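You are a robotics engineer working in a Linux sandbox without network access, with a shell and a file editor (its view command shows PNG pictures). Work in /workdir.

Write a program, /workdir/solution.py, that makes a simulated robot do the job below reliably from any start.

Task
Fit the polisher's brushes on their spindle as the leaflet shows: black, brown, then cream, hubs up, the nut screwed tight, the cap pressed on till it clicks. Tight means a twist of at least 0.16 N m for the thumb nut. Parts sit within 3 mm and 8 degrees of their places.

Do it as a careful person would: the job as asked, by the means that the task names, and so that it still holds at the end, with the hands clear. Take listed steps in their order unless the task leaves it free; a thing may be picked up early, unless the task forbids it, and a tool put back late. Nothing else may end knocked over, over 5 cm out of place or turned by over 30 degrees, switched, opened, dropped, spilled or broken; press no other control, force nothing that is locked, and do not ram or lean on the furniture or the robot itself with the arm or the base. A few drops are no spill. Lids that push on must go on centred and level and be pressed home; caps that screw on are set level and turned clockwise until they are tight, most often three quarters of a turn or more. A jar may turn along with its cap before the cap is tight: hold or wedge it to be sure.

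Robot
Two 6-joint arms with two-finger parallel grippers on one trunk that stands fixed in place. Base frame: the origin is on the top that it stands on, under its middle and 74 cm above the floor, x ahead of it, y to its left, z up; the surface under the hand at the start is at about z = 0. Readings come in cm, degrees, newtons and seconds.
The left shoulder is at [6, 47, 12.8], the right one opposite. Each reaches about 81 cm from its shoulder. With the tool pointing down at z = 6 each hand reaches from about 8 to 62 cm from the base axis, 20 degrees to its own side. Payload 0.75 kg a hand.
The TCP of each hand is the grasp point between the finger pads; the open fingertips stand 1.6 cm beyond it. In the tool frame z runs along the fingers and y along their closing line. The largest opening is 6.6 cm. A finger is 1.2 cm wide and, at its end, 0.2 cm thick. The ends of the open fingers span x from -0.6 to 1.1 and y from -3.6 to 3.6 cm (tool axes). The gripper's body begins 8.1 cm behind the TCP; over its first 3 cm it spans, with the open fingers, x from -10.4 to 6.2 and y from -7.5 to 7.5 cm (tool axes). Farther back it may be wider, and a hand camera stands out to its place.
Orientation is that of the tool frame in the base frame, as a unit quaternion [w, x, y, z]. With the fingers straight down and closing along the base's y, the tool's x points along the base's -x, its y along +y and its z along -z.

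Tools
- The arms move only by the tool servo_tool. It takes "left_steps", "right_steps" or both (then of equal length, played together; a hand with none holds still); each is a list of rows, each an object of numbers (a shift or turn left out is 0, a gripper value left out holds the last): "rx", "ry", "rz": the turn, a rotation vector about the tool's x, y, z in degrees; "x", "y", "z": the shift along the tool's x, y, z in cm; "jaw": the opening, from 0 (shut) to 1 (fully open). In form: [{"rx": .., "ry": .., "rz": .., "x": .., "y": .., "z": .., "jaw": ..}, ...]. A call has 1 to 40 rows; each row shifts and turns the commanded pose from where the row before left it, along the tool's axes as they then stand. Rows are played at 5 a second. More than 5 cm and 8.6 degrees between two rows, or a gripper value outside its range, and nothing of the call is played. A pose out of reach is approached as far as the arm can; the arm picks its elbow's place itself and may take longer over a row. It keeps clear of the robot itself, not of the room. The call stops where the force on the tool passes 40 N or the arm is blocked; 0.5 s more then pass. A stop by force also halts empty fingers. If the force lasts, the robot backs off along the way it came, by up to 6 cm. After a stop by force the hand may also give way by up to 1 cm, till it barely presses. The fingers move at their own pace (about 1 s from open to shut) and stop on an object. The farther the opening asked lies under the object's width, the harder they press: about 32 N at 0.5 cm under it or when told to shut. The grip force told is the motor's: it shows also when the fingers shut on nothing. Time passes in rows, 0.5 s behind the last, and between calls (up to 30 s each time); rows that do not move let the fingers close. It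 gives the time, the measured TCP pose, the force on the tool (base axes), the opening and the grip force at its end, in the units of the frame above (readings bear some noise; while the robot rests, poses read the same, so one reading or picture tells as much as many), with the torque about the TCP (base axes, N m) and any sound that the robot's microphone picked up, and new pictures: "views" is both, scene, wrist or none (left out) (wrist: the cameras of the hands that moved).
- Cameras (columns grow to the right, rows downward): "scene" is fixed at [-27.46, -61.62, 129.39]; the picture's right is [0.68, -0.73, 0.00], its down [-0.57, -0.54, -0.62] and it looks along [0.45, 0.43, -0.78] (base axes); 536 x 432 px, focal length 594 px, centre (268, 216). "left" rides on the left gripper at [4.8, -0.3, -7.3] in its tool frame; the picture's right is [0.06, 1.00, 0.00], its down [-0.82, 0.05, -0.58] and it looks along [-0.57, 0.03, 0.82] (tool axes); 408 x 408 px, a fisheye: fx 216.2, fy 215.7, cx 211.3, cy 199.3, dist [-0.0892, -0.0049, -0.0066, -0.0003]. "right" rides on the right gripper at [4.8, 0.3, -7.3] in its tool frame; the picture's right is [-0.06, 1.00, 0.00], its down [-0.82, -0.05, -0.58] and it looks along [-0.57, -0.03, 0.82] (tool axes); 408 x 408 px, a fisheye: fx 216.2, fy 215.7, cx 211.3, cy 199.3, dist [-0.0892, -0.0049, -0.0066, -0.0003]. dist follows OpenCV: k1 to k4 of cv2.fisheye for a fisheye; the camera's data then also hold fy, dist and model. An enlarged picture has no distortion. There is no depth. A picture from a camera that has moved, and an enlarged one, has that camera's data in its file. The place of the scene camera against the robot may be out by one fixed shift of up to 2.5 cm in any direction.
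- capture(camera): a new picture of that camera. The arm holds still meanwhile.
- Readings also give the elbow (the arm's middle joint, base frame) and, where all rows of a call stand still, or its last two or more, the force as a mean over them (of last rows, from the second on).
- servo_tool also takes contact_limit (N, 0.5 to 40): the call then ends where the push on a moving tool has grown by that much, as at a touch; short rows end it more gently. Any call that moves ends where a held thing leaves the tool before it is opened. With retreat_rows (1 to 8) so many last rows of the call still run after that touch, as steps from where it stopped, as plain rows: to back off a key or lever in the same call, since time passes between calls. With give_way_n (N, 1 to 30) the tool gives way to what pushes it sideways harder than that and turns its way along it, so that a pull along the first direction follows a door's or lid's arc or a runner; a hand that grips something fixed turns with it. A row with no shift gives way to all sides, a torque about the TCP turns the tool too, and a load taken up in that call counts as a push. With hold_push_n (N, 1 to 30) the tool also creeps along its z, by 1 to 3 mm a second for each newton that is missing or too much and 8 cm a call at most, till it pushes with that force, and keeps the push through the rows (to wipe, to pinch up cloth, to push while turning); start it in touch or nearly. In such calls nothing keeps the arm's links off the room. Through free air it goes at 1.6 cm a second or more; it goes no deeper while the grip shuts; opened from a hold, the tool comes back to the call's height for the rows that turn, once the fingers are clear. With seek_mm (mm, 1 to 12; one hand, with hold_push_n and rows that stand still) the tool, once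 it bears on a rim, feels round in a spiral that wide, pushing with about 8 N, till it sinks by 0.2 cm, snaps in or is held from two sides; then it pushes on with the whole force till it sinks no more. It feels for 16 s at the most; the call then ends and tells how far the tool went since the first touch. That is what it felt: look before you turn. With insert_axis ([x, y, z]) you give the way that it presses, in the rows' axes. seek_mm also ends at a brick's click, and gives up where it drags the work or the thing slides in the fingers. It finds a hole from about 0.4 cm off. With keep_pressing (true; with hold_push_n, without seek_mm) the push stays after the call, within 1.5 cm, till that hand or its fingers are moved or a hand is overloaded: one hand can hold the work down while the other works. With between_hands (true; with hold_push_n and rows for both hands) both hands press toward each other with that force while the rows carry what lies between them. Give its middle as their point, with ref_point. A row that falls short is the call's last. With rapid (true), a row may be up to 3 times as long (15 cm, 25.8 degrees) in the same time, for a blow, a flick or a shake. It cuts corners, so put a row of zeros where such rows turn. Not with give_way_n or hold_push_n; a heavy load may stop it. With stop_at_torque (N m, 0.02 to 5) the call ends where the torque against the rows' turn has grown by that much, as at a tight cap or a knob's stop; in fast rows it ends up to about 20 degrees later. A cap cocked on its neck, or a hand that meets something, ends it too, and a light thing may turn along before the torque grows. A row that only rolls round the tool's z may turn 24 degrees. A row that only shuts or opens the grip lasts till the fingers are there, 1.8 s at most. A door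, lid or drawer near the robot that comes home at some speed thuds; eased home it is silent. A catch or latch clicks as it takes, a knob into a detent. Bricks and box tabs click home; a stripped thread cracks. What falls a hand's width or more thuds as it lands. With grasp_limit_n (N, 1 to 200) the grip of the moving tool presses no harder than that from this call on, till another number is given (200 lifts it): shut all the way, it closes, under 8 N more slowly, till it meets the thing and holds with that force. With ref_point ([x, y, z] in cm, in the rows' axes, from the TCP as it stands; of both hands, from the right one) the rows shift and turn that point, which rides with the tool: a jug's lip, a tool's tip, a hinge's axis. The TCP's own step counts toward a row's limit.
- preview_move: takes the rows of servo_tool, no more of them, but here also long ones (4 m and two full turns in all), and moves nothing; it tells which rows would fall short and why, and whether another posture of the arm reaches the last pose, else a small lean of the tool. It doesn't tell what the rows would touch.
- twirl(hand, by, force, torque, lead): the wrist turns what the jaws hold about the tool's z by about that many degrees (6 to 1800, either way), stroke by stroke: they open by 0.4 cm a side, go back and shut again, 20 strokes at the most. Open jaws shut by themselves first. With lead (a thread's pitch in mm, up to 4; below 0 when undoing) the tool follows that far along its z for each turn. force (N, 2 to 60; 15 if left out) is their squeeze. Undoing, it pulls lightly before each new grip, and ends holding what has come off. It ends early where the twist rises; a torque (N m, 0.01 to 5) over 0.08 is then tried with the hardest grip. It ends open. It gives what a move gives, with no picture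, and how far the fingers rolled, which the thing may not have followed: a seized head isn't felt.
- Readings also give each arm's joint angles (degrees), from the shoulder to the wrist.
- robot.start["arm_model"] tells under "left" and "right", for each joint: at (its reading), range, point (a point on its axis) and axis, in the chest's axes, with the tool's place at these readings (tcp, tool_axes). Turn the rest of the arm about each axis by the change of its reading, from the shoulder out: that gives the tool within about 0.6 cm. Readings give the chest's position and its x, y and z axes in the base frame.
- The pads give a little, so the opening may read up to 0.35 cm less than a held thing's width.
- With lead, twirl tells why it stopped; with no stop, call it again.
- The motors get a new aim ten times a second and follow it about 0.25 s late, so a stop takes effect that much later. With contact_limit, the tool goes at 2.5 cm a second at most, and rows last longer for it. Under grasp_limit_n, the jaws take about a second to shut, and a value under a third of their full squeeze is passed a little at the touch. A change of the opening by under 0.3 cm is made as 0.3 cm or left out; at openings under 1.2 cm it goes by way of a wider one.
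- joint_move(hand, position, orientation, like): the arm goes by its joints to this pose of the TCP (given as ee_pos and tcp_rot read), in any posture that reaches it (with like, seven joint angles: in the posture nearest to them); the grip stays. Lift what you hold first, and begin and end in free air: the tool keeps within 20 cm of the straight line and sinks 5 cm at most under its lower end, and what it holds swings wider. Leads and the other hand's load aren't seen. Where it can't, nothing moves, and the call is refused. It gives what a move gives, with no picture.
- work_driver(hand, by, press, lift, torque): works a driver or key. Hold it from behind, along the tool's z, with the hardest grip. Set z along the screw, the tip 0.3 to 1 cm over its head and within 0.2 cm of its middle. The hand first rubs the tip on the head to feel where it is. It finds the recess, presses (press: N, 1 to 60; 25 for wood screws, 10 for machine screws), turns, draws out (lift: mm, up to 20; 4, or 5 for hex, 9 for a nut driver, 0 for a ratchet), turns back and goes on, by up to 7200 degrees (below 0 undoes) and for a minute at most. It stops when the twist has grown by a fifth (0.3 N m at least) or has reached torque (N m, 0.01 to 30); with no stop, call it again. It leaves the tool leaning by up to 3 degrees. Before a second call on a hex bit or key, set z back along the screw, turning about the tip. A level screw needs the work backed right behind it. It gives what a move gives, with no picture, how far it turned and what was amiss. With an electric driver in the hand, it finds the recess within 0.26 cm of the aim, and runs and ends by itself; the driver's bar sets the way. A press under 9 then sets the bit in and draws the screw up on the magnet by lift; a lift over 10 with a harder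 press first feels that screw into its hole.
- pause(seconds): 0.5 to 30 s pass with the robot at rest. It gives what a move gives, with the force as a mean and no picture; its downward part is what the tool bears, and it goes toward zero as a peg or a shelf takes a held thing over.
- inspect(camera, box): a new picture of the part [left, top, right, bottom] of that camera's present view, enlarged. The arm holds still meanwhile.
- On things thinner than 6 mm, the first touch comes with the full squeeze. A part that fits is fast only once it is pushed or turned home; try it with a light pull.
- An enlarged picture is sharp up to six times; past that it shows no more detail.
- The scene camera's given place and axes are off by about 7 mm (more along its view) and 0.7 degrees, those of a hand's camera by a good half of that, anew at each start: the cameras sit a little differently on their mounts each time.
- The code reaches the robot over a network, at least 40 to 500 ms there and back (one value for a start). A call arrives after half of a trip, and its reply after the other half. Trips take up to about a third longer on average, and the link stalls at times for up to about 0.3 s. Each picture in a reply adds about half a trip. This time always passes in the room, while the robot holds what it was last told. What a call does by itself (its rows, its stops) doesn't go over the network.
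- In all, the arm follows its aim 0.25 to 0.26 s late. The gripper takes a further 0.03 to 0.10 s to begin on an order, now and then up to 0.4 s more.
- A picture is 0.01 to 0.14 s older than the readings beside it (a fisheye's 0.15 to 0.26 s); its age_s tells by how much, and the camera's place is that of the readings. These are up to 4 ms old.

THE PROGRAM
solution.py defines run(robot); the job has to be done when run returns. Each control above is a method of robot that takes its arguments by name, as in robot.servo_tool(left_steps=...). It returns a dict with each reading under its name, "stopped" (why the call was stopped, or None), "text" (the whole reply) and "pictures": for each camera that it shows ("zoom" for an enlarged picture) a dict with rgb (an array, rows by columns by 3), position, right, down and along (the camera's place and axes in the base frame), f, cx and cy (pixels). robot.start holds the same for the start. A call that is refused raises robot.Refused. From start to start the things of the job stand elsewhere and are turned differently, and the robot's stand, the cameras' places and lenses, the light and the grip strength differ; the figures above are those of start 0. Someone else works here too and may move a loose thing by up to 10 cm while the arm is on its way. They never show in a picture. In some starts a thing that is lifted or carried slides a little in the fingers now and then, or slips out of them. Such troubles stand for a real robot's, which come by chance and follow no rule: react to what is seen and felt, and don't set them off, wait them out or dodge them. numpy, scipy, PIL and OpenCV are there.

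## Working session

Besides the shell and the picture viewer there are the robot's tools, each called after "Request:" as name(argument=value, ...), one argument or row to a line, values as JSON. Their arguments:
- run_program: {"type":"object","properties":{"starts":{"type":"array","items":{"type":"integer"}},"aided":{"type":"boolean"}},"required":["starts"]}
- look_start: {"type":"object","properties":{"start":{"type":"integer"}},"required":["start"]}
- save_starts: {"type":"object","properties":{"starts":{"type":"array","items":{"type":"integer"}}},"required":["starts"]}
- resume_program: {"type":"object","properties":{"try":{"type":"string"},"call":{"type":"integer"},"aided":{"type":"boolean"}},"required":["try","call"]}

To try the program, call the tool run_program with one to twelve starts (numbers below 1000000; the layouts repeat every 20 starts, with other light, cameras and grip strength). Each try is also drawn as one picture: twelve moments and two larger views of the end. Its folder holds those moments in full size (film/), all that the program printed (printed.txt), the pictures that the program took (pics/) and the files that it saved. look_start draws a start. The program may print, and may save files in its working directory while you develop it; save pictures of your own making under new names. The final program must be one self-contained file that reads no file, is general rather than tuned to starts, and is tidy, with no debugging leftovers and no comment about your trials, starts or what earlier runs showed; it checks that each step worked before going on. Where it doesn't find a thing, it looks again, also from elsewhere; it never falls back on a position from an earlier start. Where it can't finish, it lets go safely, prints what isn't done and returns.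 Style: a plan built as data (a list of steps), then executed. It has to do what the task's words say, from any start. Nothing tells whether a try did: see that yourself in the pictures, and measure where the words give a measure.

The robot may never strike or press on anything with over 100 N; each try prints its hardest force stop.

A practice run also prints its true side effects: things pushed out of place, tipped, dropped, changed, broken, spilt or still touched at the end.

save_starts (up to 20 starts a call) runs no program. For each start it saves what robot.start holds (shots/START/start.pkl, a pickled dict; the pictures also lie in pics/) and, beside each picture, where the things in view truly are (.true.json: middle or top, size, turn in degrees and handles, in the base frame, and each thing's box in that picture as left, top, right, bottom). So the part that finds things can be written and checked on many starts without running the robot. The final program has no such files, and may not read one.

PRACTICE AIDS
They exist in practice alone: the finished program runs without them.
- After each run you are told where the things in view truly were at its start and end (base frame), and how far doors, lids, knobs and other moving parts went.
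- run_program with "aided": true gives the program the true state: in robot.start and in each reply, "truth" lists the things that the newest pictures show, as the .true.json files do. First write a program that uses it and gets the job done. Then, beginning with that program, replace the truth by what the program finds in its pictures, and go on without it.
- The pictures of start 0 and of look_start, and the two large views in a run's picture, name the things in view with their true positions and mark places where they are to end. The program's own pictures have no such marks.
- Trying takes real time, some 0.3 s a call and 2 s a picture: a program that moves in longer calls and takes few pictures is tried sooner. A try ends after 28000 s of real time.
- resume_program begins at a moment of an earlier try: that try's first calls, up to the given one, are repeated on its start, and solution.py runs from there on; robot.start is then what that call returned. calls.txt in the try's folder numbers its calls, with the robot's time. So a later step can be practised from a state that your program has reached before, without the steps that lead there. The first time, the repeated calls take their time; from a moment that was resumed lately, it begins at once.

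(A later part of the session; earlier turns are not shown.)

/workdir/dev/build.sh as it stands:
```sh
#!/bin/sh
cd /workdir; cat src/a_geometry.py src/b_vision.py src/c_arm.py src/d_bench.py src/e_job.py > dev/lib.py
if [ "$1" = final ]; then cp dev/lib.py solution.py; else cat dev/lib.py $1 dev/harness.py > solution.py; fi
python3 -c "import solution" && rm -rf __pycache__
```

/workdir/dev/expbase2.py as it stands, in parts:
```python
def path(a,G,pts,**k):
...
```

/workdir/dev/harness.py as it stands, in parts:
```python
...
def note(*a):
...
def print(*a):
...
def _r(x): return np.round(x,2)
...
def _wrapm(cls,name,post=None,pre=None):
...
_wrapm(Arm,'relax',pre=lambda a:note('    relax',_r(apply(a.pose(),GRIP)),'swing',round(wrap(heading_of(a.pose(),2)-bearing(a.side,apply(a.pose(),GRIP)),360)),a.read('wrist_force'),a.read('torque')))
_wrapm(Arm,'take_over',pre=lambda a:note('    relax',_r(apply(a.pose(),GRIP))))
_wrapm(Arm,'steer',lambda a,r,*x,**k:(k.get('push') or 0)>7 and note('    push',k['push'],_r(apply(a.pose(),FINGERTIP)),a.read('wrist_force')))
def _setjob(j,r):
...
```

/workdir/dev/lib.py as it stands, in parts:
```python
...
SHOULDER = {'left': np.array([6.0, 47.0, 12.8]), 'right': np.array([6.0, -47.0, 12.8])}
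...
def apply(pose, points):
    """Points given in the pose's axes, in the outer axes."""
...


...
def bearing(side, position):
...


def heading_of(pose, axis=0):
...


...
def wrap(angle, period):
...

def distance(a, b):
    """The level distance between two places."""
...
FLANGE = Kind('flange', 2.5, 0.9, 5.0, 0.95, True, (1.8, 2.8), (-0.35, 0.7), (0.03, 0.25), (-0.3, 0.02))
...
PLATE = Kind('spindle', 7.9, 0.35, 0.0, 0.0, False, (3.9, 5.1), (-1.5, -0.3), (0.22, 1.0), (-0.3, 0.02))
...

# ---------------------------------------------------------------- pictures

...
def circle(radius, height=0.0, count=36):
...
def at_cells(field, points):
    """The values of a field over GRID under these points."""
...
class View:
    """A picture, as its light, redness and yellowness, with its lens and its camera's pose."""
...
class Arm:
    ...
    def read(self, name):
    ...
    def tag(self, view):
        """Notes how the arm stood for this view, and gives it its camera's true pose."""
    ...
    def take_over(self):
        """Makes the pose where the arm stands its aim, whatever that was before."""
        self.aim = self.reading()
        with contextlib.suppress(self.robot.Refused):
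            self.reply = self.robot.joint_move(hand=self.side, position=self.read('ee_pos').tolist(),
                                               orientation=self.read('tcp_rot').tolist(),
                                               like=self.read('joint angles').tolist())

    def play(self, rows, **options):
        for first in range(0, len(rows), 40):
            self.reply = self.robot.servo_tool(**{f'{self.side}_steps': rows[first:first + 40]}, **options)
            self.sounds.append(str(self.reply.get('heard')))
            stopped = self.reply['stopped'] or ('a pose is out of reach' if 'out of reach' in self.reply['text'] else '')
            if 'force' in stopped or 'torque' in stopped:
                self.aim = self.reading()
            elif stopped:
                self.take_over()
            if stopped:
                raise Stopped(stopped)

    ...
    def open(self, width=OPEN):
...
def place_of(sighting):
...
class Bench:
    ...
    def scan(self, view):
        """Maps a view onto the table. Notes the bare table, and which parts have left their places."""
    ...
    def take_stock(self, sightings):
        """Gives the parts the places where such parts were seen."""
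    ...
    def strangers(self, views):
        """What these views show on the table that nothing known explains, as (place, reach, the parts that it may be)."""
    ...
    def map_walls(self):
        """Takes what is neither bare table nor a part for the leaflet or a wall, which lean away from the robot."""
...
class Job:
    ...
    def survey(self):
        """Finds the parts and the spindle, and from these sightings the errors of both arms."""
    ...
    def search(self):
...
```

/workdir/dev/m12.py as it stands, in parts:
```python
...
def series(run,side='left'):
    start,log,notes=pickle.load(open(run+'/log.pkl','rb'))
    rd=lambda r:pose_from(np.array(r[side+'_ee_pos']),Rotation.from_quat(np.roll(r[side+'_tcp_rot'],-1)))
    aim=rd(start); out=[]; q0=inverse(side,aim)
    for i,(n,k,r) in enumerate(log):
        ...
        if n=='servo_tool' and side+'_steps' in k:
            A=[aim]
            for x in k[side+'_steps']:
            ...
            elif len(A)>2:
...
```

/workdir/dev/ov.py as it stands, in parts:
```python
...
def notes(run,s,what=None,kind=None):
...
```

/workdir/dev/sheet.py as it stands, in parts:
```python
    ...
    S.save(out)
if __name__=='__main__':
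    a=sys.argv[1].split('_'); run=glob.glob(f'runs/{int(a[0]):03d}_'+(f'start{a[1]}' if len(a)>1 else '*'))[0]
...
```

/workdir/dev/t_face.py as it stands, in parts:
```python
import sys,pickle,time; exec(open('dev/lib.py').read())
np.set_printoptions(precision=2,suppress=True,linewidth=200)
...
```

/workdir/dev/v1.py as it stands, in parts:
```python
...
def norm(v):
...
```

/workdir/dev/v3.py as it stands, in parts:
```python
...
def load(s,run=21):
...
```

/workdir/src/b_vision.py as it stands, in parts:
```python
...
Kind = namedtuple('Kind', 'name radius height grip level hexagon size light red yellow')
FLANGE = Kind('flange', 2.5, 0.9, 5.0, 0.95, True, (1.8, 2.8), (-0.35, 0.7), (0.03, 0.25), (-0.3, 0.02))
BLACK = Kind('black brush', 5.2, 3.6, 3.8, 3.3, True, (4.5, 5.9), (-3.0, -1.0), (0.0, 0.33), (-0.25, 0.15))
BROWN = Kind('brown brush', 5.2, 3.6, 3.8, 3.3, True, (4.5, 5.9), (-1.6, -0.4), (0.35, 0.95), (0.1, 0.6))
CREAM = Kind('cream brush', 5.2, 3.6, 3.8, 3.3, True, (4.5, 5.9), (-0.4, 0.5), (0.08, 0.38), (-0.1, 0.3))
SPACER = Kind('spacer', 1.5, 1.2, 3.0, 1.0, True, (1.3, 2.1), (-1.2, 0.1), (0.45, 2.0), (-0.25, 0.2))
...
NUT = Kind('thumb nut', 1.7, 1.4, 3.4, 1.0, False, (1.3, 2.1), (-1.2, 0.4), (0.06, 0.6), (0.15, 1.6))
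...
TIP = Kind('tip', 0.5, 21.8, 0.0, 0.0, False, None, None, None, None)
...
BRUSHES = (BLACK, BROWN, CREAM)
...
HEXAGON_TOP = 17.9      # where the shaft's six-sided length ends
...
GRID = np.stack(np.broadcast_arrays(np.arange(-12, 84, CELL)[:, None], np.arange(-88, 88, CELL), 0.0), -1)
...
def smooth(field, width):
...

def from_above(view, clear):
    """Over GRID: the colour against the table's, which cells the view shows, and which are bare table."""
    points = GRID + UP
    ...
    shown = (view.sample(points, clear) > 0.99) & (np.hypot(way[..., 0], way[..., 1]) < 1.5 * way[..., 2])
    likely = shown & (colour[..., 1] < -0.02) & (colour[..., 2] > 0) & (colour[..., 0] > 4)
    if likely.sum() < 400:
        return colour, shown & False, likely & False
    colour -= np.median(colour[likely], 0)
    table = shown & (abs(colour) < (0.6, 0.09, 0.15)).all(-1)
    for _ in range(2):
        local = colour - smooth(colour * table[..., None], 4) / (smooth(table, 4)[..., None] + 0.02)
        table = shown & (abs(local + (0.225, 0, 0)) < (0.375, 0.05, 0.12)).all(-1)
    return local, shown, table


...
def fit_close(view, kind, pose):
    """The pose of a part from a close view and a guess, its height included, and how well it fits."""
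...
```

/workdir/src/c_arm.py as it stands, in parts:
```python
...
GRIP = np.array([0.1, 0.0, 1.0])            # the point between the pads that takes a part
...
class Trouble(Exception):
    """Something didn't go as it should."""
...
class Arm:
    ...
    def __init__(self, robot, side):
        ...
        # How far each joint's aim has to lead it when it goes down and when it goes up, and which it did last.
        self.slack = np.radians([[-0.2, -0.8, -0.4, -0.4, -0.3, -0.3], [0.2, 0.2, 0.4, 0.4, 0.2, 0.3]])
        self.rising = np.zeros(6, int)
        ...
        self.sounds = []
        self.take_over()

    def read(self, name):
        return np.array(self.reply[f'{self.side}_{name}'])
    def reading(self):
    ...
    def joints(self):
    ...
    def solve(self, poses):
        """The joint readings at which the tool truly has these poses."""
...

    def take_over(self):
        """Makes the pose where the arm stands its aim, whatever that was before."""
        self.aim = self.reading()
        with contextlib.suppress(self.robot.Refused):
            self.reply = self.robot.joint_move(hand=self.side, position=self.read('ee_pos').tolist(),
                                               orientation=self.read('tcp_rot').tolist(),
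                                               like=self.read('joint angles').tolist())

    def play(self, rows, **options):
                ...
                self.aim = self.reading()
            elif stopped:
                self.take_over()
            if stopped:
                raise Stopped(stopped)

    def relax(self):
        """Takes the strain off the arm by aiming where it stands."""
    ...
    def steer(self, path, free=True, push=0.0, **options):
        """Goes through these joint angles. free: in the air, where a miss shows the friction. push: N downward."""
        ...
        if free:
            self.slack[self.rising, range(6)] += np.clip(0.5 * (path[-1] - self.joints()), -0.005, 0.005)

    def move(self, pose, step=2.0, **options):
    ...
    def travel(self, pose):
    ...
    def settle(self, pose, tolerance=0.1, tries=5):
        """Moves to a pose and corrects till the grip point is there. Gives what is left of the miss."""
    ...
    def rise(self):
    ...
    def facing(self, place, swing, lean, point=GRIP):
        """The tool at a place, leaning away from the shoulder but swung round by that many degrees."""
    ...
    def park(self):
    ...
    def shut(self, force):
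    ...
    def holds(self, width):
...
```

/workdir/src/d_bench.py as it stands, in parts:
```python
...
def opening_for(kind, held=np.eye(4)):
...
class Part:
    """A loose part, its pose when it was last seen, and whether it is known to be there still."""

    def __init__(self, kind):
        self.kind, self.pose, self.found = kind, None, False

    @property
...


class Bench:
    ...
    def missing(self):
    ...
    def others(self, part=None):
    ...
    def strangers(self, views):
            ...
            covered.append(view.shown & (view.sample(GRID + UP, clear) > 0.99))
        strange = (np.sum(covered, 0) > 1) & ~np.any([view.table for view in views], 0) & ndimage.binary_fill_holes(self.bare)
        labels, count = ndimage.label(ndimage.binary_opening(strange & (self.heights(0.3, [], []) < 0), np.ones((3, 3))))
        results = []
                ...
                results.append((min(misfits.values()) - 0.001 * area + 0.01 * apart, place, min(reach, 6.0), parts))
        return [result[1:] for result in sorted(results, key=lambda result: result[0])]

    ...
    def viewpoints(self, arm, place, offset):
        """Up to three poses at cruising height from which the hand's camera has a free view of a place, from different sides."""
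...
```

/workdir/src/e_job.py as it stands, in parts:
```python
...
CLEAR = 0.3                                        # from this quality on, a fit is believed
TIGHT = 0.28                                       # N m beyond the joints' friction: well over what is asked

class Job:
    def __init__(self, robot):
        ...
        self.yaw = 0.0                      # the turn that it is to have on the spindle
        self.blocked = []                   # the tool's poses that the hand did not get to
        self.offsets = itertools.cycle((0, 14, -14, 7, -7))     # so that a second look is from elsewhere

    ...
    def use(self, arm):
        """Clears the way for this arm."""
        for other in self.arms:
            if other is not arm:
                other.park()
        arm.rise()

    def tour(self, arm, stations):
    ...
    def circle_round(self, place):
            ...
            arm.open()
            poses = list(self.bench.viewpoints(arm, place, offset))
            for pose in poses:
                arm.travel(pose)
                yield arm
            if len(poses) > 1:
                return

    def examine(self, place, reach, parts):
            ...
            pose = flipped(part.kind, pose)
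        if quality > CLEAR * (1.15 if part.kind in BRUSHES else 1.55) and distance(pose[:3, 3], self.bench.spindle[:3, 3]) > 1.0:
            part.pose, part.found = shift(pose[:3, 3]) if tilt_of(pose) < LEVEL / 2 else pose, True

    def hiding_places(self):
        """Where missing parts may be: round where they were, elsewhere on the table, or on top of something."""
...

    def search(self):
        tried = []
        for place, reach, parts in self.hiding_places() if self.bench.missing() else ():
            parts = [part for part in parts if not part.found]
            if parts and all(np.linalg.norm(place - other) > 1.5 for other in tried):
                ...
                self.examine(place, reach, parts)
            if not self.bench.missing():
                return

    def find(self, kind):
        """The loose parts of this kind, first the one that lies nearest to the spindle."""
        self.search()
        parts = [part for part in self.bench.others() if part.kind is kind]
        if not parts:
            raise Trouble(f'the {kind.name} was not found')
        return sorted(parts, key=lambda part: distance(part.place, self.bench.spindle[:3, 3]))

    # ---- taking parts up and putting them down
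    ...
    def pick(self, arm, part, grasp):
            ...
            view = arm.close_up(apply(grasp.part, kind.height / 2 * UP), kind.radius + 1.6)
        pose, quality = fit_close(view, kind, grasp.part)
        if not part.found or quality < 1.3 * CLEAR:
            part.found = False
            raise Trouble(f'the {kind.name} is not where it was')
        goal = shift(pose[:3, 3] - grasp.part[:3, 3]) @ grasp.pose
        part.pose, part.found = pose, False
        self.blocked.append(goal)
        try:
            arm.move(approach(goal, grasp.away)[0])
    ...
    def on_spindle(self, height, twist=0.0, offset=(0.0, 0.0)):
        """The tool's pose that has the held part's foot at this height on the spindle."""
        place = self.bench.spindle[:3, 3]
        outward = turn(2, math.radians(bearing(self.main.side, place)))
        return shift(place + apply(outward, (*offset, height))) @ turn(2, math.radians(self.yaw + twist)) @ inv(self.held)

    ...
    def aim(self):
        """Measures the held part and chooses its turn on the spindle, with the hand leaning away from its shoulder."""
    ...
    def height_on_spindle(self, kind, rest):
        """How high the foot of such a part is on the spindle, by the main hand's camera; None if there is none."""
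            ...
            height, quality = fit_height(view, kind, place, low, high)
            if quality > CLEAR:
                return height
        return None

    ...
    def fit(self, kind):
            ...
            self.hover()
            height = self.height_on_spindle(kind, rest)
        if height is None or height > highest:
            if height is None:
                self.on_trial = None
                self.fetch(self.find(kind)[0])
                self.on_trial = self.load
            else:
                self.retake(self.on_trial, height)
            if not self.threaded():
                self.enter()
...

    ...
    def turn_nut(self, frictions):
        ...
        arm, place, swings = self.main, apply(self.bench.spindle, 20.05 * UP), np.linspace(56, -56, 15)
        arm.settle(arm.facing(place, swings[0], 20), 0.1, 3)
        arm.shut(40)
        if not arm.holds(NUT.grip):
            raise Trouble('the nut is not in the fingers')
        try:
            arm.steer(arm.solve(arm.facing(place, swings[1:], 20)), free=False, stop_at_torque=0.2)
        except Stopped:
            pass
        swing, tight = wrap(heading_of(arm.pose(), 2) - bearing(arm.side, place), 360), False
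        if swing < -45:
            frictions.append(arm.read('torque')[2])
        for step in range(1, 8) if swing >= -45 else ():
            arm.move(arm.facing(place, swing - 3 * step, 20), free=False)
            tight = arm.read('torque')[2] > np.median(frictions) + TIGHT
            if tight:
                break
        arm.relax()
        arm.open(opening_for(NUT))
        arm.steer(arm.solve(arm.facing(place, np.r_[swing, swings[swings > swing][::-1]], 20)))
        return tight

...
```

```bash
cd /workdir; mkdir -p dev/sv; cat > dev/surv.py <<'EOF'
import sys,pickle,glob,os,re,time
exec(open(os.environ.get('LIB','dev/lib.py')).read())
sys.path.insert(0,'dev')
from sheet import sheet
np.set_printoptions(precision=2,suppress=True,linewidth=200)
def cache():
    for d in glob.glob('runs/02[67]_*')+glob.glob('runs/03[0-9]_*'):
        s=d.split('start')[1]; f=f'dev/sv/{s}.pkl'
        if os.path.exists(f) or not os.path.exists(d+'/log.pkl'): continue
        st,log,N=pickle.load(open(d+'/log.pkl','rb')); caps=[]; last=st; T={}
        for n,k,r in log:
            if n=='inspect': break
            if n in('servo_tool','joint_move'): last=r
            if n=='capture':
                for t in r.get('truth') or []: T.setdefault((t['name'],round(t['centre'][0]),round(t['centre'][1])),t['centre'])
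                if k['camera']!='scene': caps.append((k['camera'],last,r['pictures'][k['camera']]))
        for t in st.get('truth') or []: T.setdefault((t['name'],round(t['centre'][0]),round(t['centre'][1])),t['centre'])
        if T: pickle.dump((st,caps,[(k[0],v) for k,v in T.items()]),open(f,'wb'))
class R:
    Refused=KeyError
    def __init__(s,st): s.start=st
    def joint_move(s,**k): raise KeyError
class Out(Exception): pass
def surveyed(s):
    st,caps,T=pickle.load(open(f'dev/sv/{s}.pkl','rb')); job=Job(R(st)); caps=list(caps); job.T=T; job.caps=caps; job.k=0
    def tour(arm,stations):
        if job.k>=len(caps): raise Out
        vs=[]
        for side,rep,pic in caps[job.k:job.k+7]:
            assert side==arm.side; arm.reply=rep; v=arm.tag(View(pic)); v.rgb=pic['rgb']; vs.append(v)
        job.k+=7; return vs
    job.tour=tour
    try: job.survey(); job.ok=True
    except (Out,Trouble): job.ok=False
    return job
def starts(): return sorted(int(os.path.basename(f)[:-4]) for f in glob.glob('dev/sv/*.pkl'))
def true_near(job,kind,p):
    T=[c for n,c in job.T if kind.name.split()[-1] in n and (kind is FLANGE)==('flange' in n)]
    return min([distance(c,p) for c in T] or [99])
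def report(s):
    job=surveyed(s)
    g={}
    for p,m in job.groups: g.setdefault(m[0].kind.name[:3],[]).append(f"{sum(x.view.arm.side=='left' for x in m)}+{sum(x.view.arm.side=='right' for x in m)}"+('!%.1f'%true_near(job,m[0].kind,p) if m[0].kind is not PLATE and true_near(job,m[0].kind,p)>1.5 else ''))
    bad=sum(true_near(job,x.kind,place_of(x))>2.5 for x in job.sightings if x.kind is not PLATE)
    return f"{s} ok{int(job.ok)} v{len(job.views)} g{len(job.groups)} n{sum(len(m) for p,m in job.groups)} false{bad} "+' '.join(f"{k}:{','.join(v)}" for k,v in g.items())
if __name__=='__main__':
    cache()
    import multiprocessing as mp
    with mp.Pool(2) as P:
        for l in P.imap(report,eval(sys.argv[1]) if len(sys.argv)>1 else starts()): print(l,flush=True)
EOF
export OMP_NUM_THREADS=1 OPENBLAS_NUM_THREADS=1; time python3 dev/surv.py > dev/sv_old.txt; cat dev/sv_old.txt | cut -c1-150 | awk '$1>=100'
```

```text
100 ok1 v14 g11 n69 false1 fla:1+6,4+2 bla:3+0 bro:2+3 cre:5+0 spa:6+2,2+2 bea:3+5 thu:5+2 cap:4+5 spi:3+4
101 ok1 v28 g11 n123 false19 fla:12+4,5+7 bla:4+4 bro:3+7 cre:6+2 spa:7+5,4+8 bea:3+5 thu:4+11 cap:8+6 spi:5+3
102 ok1 v14 g11 n58 false5 fla:0+5,2+2 bla:5+0 bro:2+4 cre:2+0 spa:4+2,3+3 bea:2+4 thu:2+4 cap:2+2 spi:4+4
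103 ok1 v14 g11 n62 false0 fla:2+4,4+1 bla:5+0 bro:0+2 cre:3+1 spa:6+2,2+5 bea:4+2 thu:2+4 cap:3+4 spi:4+2
104 ok1 v14 g11 n66 false0 fla:3+6,4+3 bla:5+0 bro:1+2 cre:3+0 spa:6+2,4+4 bea:2+1 thu:4+2 cap:7+2 spi:3+2
105 ok1 v14 g11 n67 false0 fla:3+4,2+5 bla:2+1 bro:1+3 cre:3+0 spa:3+4,3+2 bea:4+5 thu:5+2 cap:3+6 spi:4+2
106 ok1 v14 g11 n59 false14 fla:5+1,5+1 bla:4+0 bro:2+2 cre:3+0 spa:4+5,3+1 bea:1+6 thu:2+5 cap:2+1 spi:4+2
107 ok1 v14 g11 n64 false2 fla:3+4,4+2 bla:5+0 bro:1+2 cre:2+0 spa:2+5,5+1 bea:3+4 thu:6+1 cap:4+3 spi:4+3
108 ok1 v14 g11 n63 false0 fla:4+3,2+3 bla:4+0 bro:1+4 cre:4+3 spa:4+2,2+2 bea:2+4 thu:2+4 cap:2+4 spi:4+3
109 ok1 v14 g11 n62 false2 fla:4+4,2+5 bla:2+2 bro:0+4 cre:2+0 spa:3+5,5+2 bea:4+2 thu:2+3 cap:5+0 spi:3+3
110 ok1 v14 g11 n58 false8 fla:4+2,0+5 bla:2+2 bro:0+5 cre:5+0 spa:4+3,1+3 bea:2+6 thu:3+1 cap:1+3 spi:2+4
111 ok1 v14 g11 n63 false3 fla:4+3,2+5 bla:3+0 bro:1+2 cre:2+0 spa:6+2,4+2 bea:4+4 thu:5+3 cap:1+3 spi:4+3
209 ok1 v14 g11 n59 false12 fla:4+3,2+5 bla:3+1 bro:0+4 cre:3+0 spa:5+2,3+2 bea:3+2 thu:2+4 cap:6+0 spi:3+2
215 ok1 v14 g11 n63 false14 fla:6+2,5+2 bla:5+0 bro:2+1 cre:2+0 spa:2+5,4+0 bea:4+3 thu:2+2 cap:6+3 spi:5+2
216 ok1 v14 g11 n67 false2 fla:4+5,0+4 bla:2+2 bro:0+5 cre:4+0 spa:7+2,2+4 bea:2+4 thu:3+2 cap:3+5 spi:3+4
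223 ok1 v14 g11 n60 false0 fla:3+3,3+1 bla:5+0 bro:0+2 cre:3+0 spa:6+1,2+5 bea:4+2 thu:2+4 cap:4+4 spi:3+3
228 ok1 v14 g11 n66 false9 fla:4+3,2+2 bla:5+0 bro:1+4 cre:4+2 spa:5+2,2+2 bea:2+4 thu:2+6 cap:2+4 spi:4+4
229 ok1 v14 g11 n62 false12 fla:4+2,2+4 bla:3+1 bro:0+4 cre:3+0 spa:4+4,5+2 bea:4+2 thu:2+3 cap:6+0 spi:3+4
236 ok1 v14 g11 n65 false0 fla:4+3,0+3 bla:3+2 bro:0+4 cre:4+0 spa:7+2,2+5 bea:2+4 thu:2+4 cap:3+5 spi:3+3
real	3m5.167s
user	5m52.240s
sys	0m6.149s
```

```bash
cd /workdir; cat > dev/surv2.py <<'EOF'
exec(open('dev/surv.py').read().split("if __name__")[0])
def test(s):
    job=surveyed(s); b=job.bench; b.take_stock(job.sightings); b.map_walls(); out=[]; miss=[]
    parts=[p for p in b.loose if p.found]
    for i,v in enumerate(job.views):
        b.scan(v)
        for p in parts:
            if not p.found: miss.append(f'{s}:{i}:{p.kind.name[:3]}'); p.found=True
    for p in parts:
        p.found=False; pose=p.pose; place=p.place; p.pose=None
        seen=[v for v in job.views if at_cells(v.shown,place+circle(p.kind.radius+1)).all()]
        for tag,vs in (('all',job.views),('3',seen[:3]),('3',seen[-3:])):
            if len(vs)<3: continue
            c=b.strangers(vs); r=[k for k,(pl,reach,ps) in enumerate(c) if distance(pl,place)<reach-.2]
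            out.append((s,p.kind.name,tag,r[0] if r else -1,len(c)))
        p.found,p.pose=True,pose
    return out,miss,report_line(job,s)
def report_line(job,s):
    return (s,job.ok,len(job.views),len(job.groups),sum(len(m) for p,m in job.groups),min(len(m) for p,m in job.groups),sum(true_near(job,x.kind,place_of(x))>2.5 for x in job.sightings if x.kind is not PLATE),[m[0].kind.name for p,m in job.groups if m[0].kind is not PLATE and true_near(job,m[0].kind,p)>1.5])
if __name__=='__main__':
    import multiprocessing as mp
    with mp.Pool(2) as P: Rs=P.map(test,eval(sys.argv[1]) if len(sys.argv)>1 else starts())
    O=[o for r in Rs for o in r[0]]; L=[r[2] for r in Rs]
    print('survey: not ok',[l[0] for l in L if not l[1]],'second',[l[0] for l in L if l[2]>14],'sightings',sum(l[4] for l in L),'false',sum(l[6] for l in L),'wrong groups',[(l[0],l[7]) for l in L if l[7]])
    print('false missing',[m for r in Rs for m in r[1]])
    for tag in ('all','3'):
        o=[x for x in O if x[2]==tag]; r=np.array([x[3] for x in o])
        print(tag,len(o),'lost',(r<0).sum(),'first',(r==0).sum(),'rank>3',(r>3).sum(),'mean n %.1f'%np.mean([x[4] for x in o]),[f'{x[0]}{x[1][:3]}' for x in o if x[3]<0][:40])
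EOF
export OMP_NUM_THREADS=1 OPENBLAS_NUM_THREADS=1; cp dev/lib.py dev/lib_old.py; S="[100,101,102,104,106,108,110,111,209,215,216,228,229,236,4,16]"; time LIB=dev/lib_old.py python3 dev/surv2.py "$S"
```

```text
survey: not ok [] second [101] sightings 1074 false 111 wrong groups []
false missing ['102:1:fla', '215:13:thu', '229:8:fla']
all 160 lost 7 first 133 rank>3 0 mean n 2.3 ['101bea', '102cre', '102fla', '104bea', '209bea', '215bea', '229fla']
3 312 lost 3 first 279 rank>3 0 mean n 1.7 ['102fla', '104bea', '229fla']
real	2m26.552s
user	4m28.191s
sys	0m3.613s
```

```bash
cd /workdir; grep -B1 -A1 'servo_tool.*out of reach' runs/030_start102/notes.txt | cut -c1-260 | head -12
```

```text
(no output)
```

```bash
cd /workdir; grep -B4 'Mishap: a pose' runs/030_start102/notes.txt | cut -c1-260 | head -16; sed -n 505,515p runs/030_start102/calls.txt | tr '\n' ';'
```

```text
[514]    ! servo_tool None None allow a turn about the tool's z of: [170.0, 0.0]
chest position: [-0.01, -0.01, 12.79]
chest axes: [[1.0, 0.0, 0.0], [0.0, 1.0, 0.0], [0.0, 0.0, 1.0]]
[514]     relax [ -6.01 -11.    30.74]
[514] PRINT Mishap: a pose is out of reach.
--
[4192]    ! servo_tool None None allow a turn about the tool's z of: [0.0, -40.0]
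chest position: [-0.01, -0.01, 12.79]
chest axes: [[1.0, 0.0, 0.0], [0.0, 1.0, 0.0], [0.0, 0.0, 1.0]]
[4192]     relax [-7.36 -7.15 34.22]
[4192] PRINT Mishap: a pose is out of reach.
--
[8208]    ! servo_tool None None allow a turn about the tool's z of: [180.0, 0.0]
chest position: [-0.01, -0.01, 12.79]
chest axes: [[1.0, 0.0, 0.0], [0.0, 1.0, 0.0], [0.0, 0.0, 1.0]]
[8208]     relax [-4.1  -9.58 31.78]
505 1083.2 s servo_tool;506 1084.1 s servo_tool;507 1084.3 s preview_move;508 1084.5 s preview_move;509 1084.7 s preview_move;510 1093.5 s servo_tool;511 1093.6 s inspect;512 1097.4 s servo_tool;513 1097.8 s inspect;514 1101.8 s servo_tool;515 1110.7 s servo_tool;
```

```bash
cd /workdir; python3 - <<'EOF'
import re,glob,collections,numpy as np
A=collections.defaultdict(list); P=collections.defaultdict(list)
for f in glob.glob('runs/02[4-9]_*/notes.txt')+glob.glob('runs/030_*/notes.txt'):
    L=open(f).read().split('\n')
    for i,l in enumerate(L):
        m=re.search(r'height (.*?) ([\d.]+) -> ([-\d.]+) q ([-\d.]+)',l)
        if not m: continue
        k,mid,h,q=m.group(1),*map(float,m.groups()[1:])
        absent=any('ABSENT' in x for x in L[i+1:i+3])
        if absent: A[k,mid].append((q,round(h-mid,2)))
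        elif mid!=19.35 and q>.2: P[k,round(mid*2)/2].append((q,h-mid))
for k in sorted(A): print('absent',k,len(A[k]),sorted(A[k])[::-1][:4])
for k in sorted(P):
    a=np.array(P[k]); print('present',k,len(a),'q',np.sort(a[:,0])[:4],np.median(a[:,0]),'d',a[:,1].min().round(2),np.percentile(a[:,1],[5,50,95]).round(2),a[:,1].max().round(2))
EOF
```

```text
absent ('bearing', 18.5) 13 [(0.1, -0.97), (0.08, -0.99), (0.08, -1.04), (0.08, -1.15)]
absent ('bearing', 19.35) 13 [(0.18, -2.18), (0.18, -2.22), (0.18, -2.22), (0.17, -2.26)]
absent ('black brush', 3.9) 13 [(0.15, 0.59), (0.14, 0.75), (0.13, 0.79), (0.13, 0.51)]
absent ('black brush', 19.35) 13 [(0.33, -1.42), (0.23, 0.96), (0.23, 0.89), (0.13, 0.49)]
absent ('brown brush', 8.7) 12 [(0.25, -0.87), (0.25, -0.88), (0.21, -0.68), (0.2, -0.27)]
absent ('brown brush', 19.35) 12 [(0.17, -1.78), (0.16, 0.49), (0.15, 1.19), (0.14, 0.53)]
absent ('cap', 19.35) 10 [(0.29, -2.35), (0.29, -2.39), (0.28, -2.46), (0.26, -2.54)]
absent ('cap', 20.9) 10 [(0.19, -0.22), (0.19, -0.63), (0.14, -0.72), (0.12, -0.65)]
absent ('cream brush', 13.5) 12 [(0.29, 0.85), (0.28, 0.83), (0.26, 1.01), (0.26, 0.8)]
absent ('cream brush', 19.35) 12 [(0.13, 1.89), (0.12, 2.42), (0.09, -2.53), (0.08, -1.69)]
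absent ('flange', 3.0) 15 [(0.32, -0.7), (0.31, -0.56), (0.3, -0.52), (0.3, -0.63)]
absent ('flange', 17.1) 13 [(0.14, 0.24), (0.1, 1.15), (0.07, 1.21), (0.06, 0.26)]
absent ('flange', 19.35) 25 [(0.35, -2.71), (0.34, -2.59), (0.3, -2.74), (0.29, -2.6)]
absent ('spacer', 7.5) 11 [(0.28, -0.85), (0.28, -0.92), (0.24, -0.72), (0.24, -1.16)]
absent ('spacer', 12.3) 11 [(0.26, -0.93), (0.23, -0.86), (0.23, -0.9), (0.21, -0.91)]
absent ('spacer', 19.35) 22 [(0.3, -2.57), (0.29, -2.65), (0.29, -2.7), (0.26, -2.39)]
absent ('thumb nut', 19.35) 11 [(0.43, -2.32), (0.4, -2.34), (0.39, -2.34), (0.39, -2.35)]
absent ('thumb nut', 19.9) 11 [(0.15, -0.73), (0.14, 0.32), (0.13, 0.38), (0.13, -0.73)]
present ('bearing', 18.0) 62 q [0.56 0.57 0.59 0.6 ] 0.63 d -0.33 [-0.19  0.01  0.19] 0.28
present ('bearing', 18.5) 99 q [0.25 0.26 0.48 0.5 ] 0.63 d -0.44 [-0.39  0.09  0.2 ] 1.16
present ('black brush', 4.0) 52 q [0.36 0.41 0.42 0.42] 0.51 d -0.21 [-0.16 -0.02  0.1 ] 0.19
present ('brown brush', 8.5) 51 q [0.3  0.32 0.35 0.36] 0.49 d -0.25 [-0.14 -0.02  0.07] 0.14
present ('cap', 21.0) 79 q [0.57 0.58 0.63 0.63] 0.72 d -0.15 [-0.11 -0.03  0.04] 0.1
present ('cream brush', 13.5) 46 q [0.33 0.36 0.37 0.37] 0.45 d -0.12 [-0.11 -0.01  0.06] 0.13
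present ('flange', 3.0) 58 q [0.45 0.53 0.59 0.6 ] 0.655 d -0.37 [-0.12  0.03  0.63] 0.8
present ('flange', 17.0) 46 q [0.44 0.46 0.46 0.47] 0.525 d -0.06 [-0.04  0.02  0.07] 0.1
present ('spacer', 7.5) 51 q [0.53 0.54 0.58 0.59] 0.64 d -0.28 [-0.13  0.01  0.09] 0.24
present ('spacer', 12.5) 49 q [0.54 0.54 0.54 0.55] 0.6 d -0.07 [-0.06  0.01  0.08] 0.08
present ('thumb nut', 19.0) 34 q [0.54 0.57 0.58 0.6 ] 0.635 d -0.18 [-0.06  0.    0.07] 0.11
present ('thumb nut', 20.0) 46 q [0.56 0.59 0.59 0.59] 0.65 d -0.03 [-0.    0.04  0.09] 0.14
```

```bash
cd /workdir; python3 - <<'EOF'
def sub(f,a,b):
    s=open(f).read(); assert s.count(a)==1,(f,a,s.count(a)); open(f,'w').write(s.replace(a,b))
V,A,B,J='src/b_vision.py','src/c_arm.py','src/d_bench.py','src/e_job.py'
sub(V,'''def from_above(view, clear):
    """Over GRID: the colour against the table's, which cells the view shows, and which are bare table."""''','''def greenness(colour):
    """A measure that neither the light's strength nor its warmth changes."""
    return (colour[..., 2] - colour[..., 1]) / 2


def from_above(view, clear):
    """Over GRID: the colour against the table's, which cells the view shows without glare, and which are bare table."""''')
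sub(V,'''    likely = shown & (colour[..., 1] < -0.02) & (colour[..., 2] > 0) & (colour[..., 0] > 4)
    if likely.sum() < 400:
        return colour, shown & False, likely & False
    colour -= np.median(colour[likely], 0)
    table = shown & (abs(colour) < (0.6, 0.09, 0.15)).all(-1)
    for _ in range(2):
        local = colour - smooth(colour * table[..., None], 4) / (smooth(table, 4)[..., None] + 0.02)
        table = shown & (abs(local + (0.225, 0, 0)) < (0.375, 0.05, 0.12)).all(-1)
    return local, shown, table
''','''    likely = shown & (greenness(colour) > 0.055) & (colour[..., 1] < 0.05) & (colour[..., 0] > 4)
    if likely.sum() < 400:
        return colour, shown & False, likely & False
    usual = np.median(colour[likely], 0)
    table = shown & (abs(colour - usual) < (0.6, 0.09, 0.15)).all(-1)
    for _ in range(2):
        around = usual + smooth((colour - usual) * table[..., None], 4) / (smooth(table, 4)[..., None] + 0.02)
        table = shown & (abs(colour - around + (0.225, 0, 0)) < (0.375, 0.05, 0.12)).all(-1)
    shown &= greenness(around) > 0.045
    return colour - around, shown, table & shown & (greenness(colour) > 0.4 * greenness(around))
''')
sub(V,"(-0.35, 0.7), (0.03, 0.25), (-0.3, 0.02))","(-0.35, 0.7), (0.02, 0.25), (-0.3, 0.02))")
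sub(V,"(-0.4, 0.5), (0.08, 0.38), (-0.1, 0.3))","(-0.4, 0.5), (0.05, 0.38), (-0.12, 0.3))")
sub(B,'''        strange = (np.sum(covered, 0) > 1) & ~np.any([view.table for view in views], 0) & ndimage.binary_fill_holes(self.bare)
''','''        looks, bare = np.sum(covered, 0), np.sum([view.table for view in views], 0)
        near = np.min([np.linalg.norm(GRID - shoulder, axis=-1) for shoulder in SHOULDER.values()], 0) < 75
        strange = (looks > 1) & (bare <= 0.25 * looks) & near & ndimage.binary_fill_holes(self.bare)
''')
sub(B,"        return [result[1:] for result in sorted(results, key=lambda result: result[0])]",
      "        return [result[1:] for result in sorted(results, key=lambda result: result[0])[:4 + len(self.missing())]]")
sub(B,'''    """A loose part, its pose when it was last seen, and whether it is known to be there still."""

    def __init__(self, kind):
        self.kind, self.pose, self.found = kind, None, False
''','''    """A loose part, its pose when last seen, whether it is known to be there still, and how often it was sought in vain."""

    def __init__(self, kind):
        self.kind, self.pose, self.found, self.sought = kind, None, False, 0
''')
# arm
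sub(A,"np.radians([[-0.2, -0.8, -0.4, -0.4, -0.3, -0.3], [0.2, 0.2, 0.4, 0.4, 0.2, 0.3]])","np.radians([[-0.2, -1.4, -0.8, -0.4, -0.3, -0.3], [0.2, -0.2, -0.1, 0.4, 0.2, 0.3]])")
sub(A,'''        self.take_over()

    def read(''','''        self.anchor(self.reading())

    def read(''')
sub(A,'''    def take_over(self):
        """Makes the pose where the arm stands its aim, whatever that was before."""
        self.aim = self.reading()
        with contextlib.suppress(self.robot.Refused):
            self.reply = self.robot.joint_move(hand=self.side, position=self.read('ee_pos').tolist(),
                                               orientation=self.read('tcp_rot').tolist(),
                                               like=self.read('joint angles').tolist())
''','''    def anchor(self, aim):
        """Sets the arm's aim outright, near where it stands: rows only add to it, and so their errors add up."""
        self.aim = aim
        with contextlib.suppress(self.robot.Refused):
            self.reply = self.robot.joint_move(hand=self.side, position=aim[:3, 3].tolist(),
                                               orientation=np.roll(Rotation.from_matrix(aim[:3, :3]).as_quat(), 1).tolist(),
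                                               like=self.read('joint angles').tolist())
''')
sub(A,'''            elif stopped:
                self.take_over()
''','''            elif stopped:
                self.anchor(self.reading())
''')
sub(A,'''            self.slack[self.rising, range(6)] += np.clip(0.5 * (path[-1] - self.joints()), -0.005, 0.005)
''','''            lesson = np.clip(0.25 * (path[-1] - self.joints()), -0.0025, 0.0025)
            self.slack += lesson
            self.slack[self.rising, range(6)] += lesson
''')
# job
sub(J,'''        """Clears the way for this arm."""
        for other in self.arms:
            if other is not arm:
                other.park()
        arm.rise()
''','''        """Clears the way for this arm, whose hand is empty, and takes it up into free air."""
        for other in self.arms:
            if other is not arm:
                other.park()
        arm.rise()
        arm.anchor(arm.aim)
''')
sub(J,'''            poses = list(self.bench.viewpoints(arm, place, offset))
            for pose in poses:
                arm.travel(pose)
                yield arm
            if len(poses) > 1:
                return
''','''            stops = 0
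            for stops, pose in enumerate(self.bench.viewpoints(arm, place, offset), 1):
                arm.travel(pose)
                yield arm
            if stops > 1:
                return
''')
sub(J,'''        if quality > CLEAR * (1.15 if part.kind in BRUSHES else 1.55) and distance(pose[:3, 3], self.bench.spindle[:3, 3]) > 1.0:
''','''        taken = [self.bench.spindle[:3, 3]] + [other.place for other in self.bench.others()]
        if (quality > CLEAR * (1.15 if part.kind in BRUSHES else 1.55)
                and all(distance(pose[:3, 3], other) > 1.0 for other in taken)):
''')
sub(J,'''    def search(self):
        tried = []
        for place, reach, parts in self.hiding_places() if self.bench.missing() else ():
''','''    def search(self, patience=1):
        """Looks for the missing parts, unless each has been sought that often in vain."""
        if all(part.sought >= patience for part in self.bench.missing()):
            return
        tried = []
        for place, reach, parts in self.hiding_places():
''')
sub(J,'''            if not self.bench.missing():
                return

''','''            if not self.bench.missing():
                return
        for part in self.bench.missing():
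            part.sought += 1

''')
sub(J,'''        self.search()
        parts = [part for part in self.bench.others() if part.kind is kind]
        if not parts:
            raise Trouble(f'the {kind.name} was not found')
        return sorted(parts, key=lambda part: distance(part.place, self.bench.spindle[:3, 3]))
''','''        for patience in (1, PATIENCE):
            self.search(patience)
            parts = [part for part in self.bench.others() if part.kind is kind]
            if parts:
                return sorted(parts, key=lambda part: distance(part.place, self.bench.spindle[:3, 3]))
        raise Trouble(f'the {kind.name} was not found')
''')
sub(J,"TIGHT = 0.28 ","PATIENCE = 3                                       # so often the whole table is searched for a part\nTIGHT = 0.28 ")
sub(J,'''        pose, quality = fit_close(view, kind, grasp.part)
        if not part.found or quality < 1.3 * CLEAR:
''','''        pose, quality = fit_close(view, kind, grasp.part)
        self.blocked.append(grasp.pose)
        if not part.found or quality < 1.3 * CLEAR:
''')
sub(J,'''        part.pose, part.found = pose, False
        self.blocked.append(goal)
''','''        part.pose, part.found = pose, False
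''')
sub(J,"# the tool's poses that the hand did not get to","# the grasps that have failed, as poses of the tool")
sub(J,'''        place = self.bench.spindle[:3, 3]
        for low, high in ((rest - 0.8, rest + 0.8), (HEXAGON_TOP - 1.0, TIP.height)):
''','''        place, floor = self.bench.spindle[:3, 3], rest - (0.45 if kind.hexagon else 0.9)
        for low, high in ((rest - 0.8, rest + 0.8), (max(floor, HEXAGON_TOP - 1.0), TIP.height)):
''')
sub(J,'''            if quality > CLEAR:
                return height
''','''            if height > floor and quality > CLEAR * (0.9 if height < rest + 0.45 else 1.3):
                return height
''')
sub(J,'''            height = self.height_on_spindle(kind, rest)
        if height is None or height > highest:
            if height is None:
                self.on_trial = None
''','''            height = self.height_on_spindle(kind, rest)
            if height is None:
                self.search(PATIENCE)
                if not self.on_trial.found:
                    raise Trouble(f'the {kind.name} was seen neither on the spindle nor on the table')
        if height is None or height > highest:
            if height is None:
                self.on_trial = None
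''')
sub(J,'''        arm.settle(arm.facing(place, swings[0], 20), 0.1, 3)
        arm.shut(40)
        if not arm.holds(NUT.grip):
            raise Trouble('the nut is not in the fingers')
        try:
            arm.steer(arm.solve(arm.facing(place, swings[1:], 20)), free=False, stop_at_torque=0.2)
        except Stopped:
            pass
        swing, tight = wrap(heading_of(arm.pose(), 2) - bearing(arm.side, place), 360), False
        if swing < -45:
            frictions.append(arm.read('torque')[2])
        for step in range(1, 8) if swing >= -45 else ():
            arm.move(arm.facing(place, swing - 3 * step, 20), free=False)
            tight = arm.read('torque')[2] > np.median(frictions) + TIGHT
            if tight:
                break
        arm.relax()
        arm.open(opening_for(NUT))
''','''        if arm.settle(arm.facing(place, swings[0], 20), 0.18) > 0.35:
            raise Trouble('the fingers did not get round the nut')
        try:
            arm.shut(40)
            if not arm.holds(NUT.grip):
                raise Trouble('the nut is not in the fingers')
            with contextlib.suppress(Stopped):
                arm.steer(arm.solve(arm.facing(place, swings[1:], 20)), free=False, stop_at_torque=0.2)
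            swing, tight = wrap(heading_of(arm.pose(), 2) - bearing(arm.side, place), 360), False
            if swing < -45:
                frictions.append(arm.read('torque')[2])
            for step in range(1, 8) if swing >= -45 else ():
                arm.move(arm.facing(place, swing - 3 * step, 20), free=False)
                tight = arm.read('torque')[2] > np.median(frictions) + TIGHT
                if tight:
                    break
        finally:
            arm.relax()
            arm.open(opening_for(NUT))
''')
sub('dev/harness.py',"_wrapm(Arm,'take_over',pre=lambda a:note('    relax',_r(apply(a.pose(),GRIP))))\n","")
EOF
sh dev/build.sh; export OMP_NUM_THREADS=1 OPENBLAS_NUM_THREADS=1; S="[100,101,102,104,106,108,110,111,209,215,216,228,229,236,4,16]"; time python3 dev/surv2.py "$S"
```

```text
survey: not ok [] second [] sightings 1017 false 24 wrong groups []
false missing []
all 160 lost 0 first 158 rank>3 0 mean n 1.6 []
3 310 lost 0 first 297 rank>3 0 mean n 1.4 []
real	2m5.894s
user	3m55.463s
sys	0m12.329s
```

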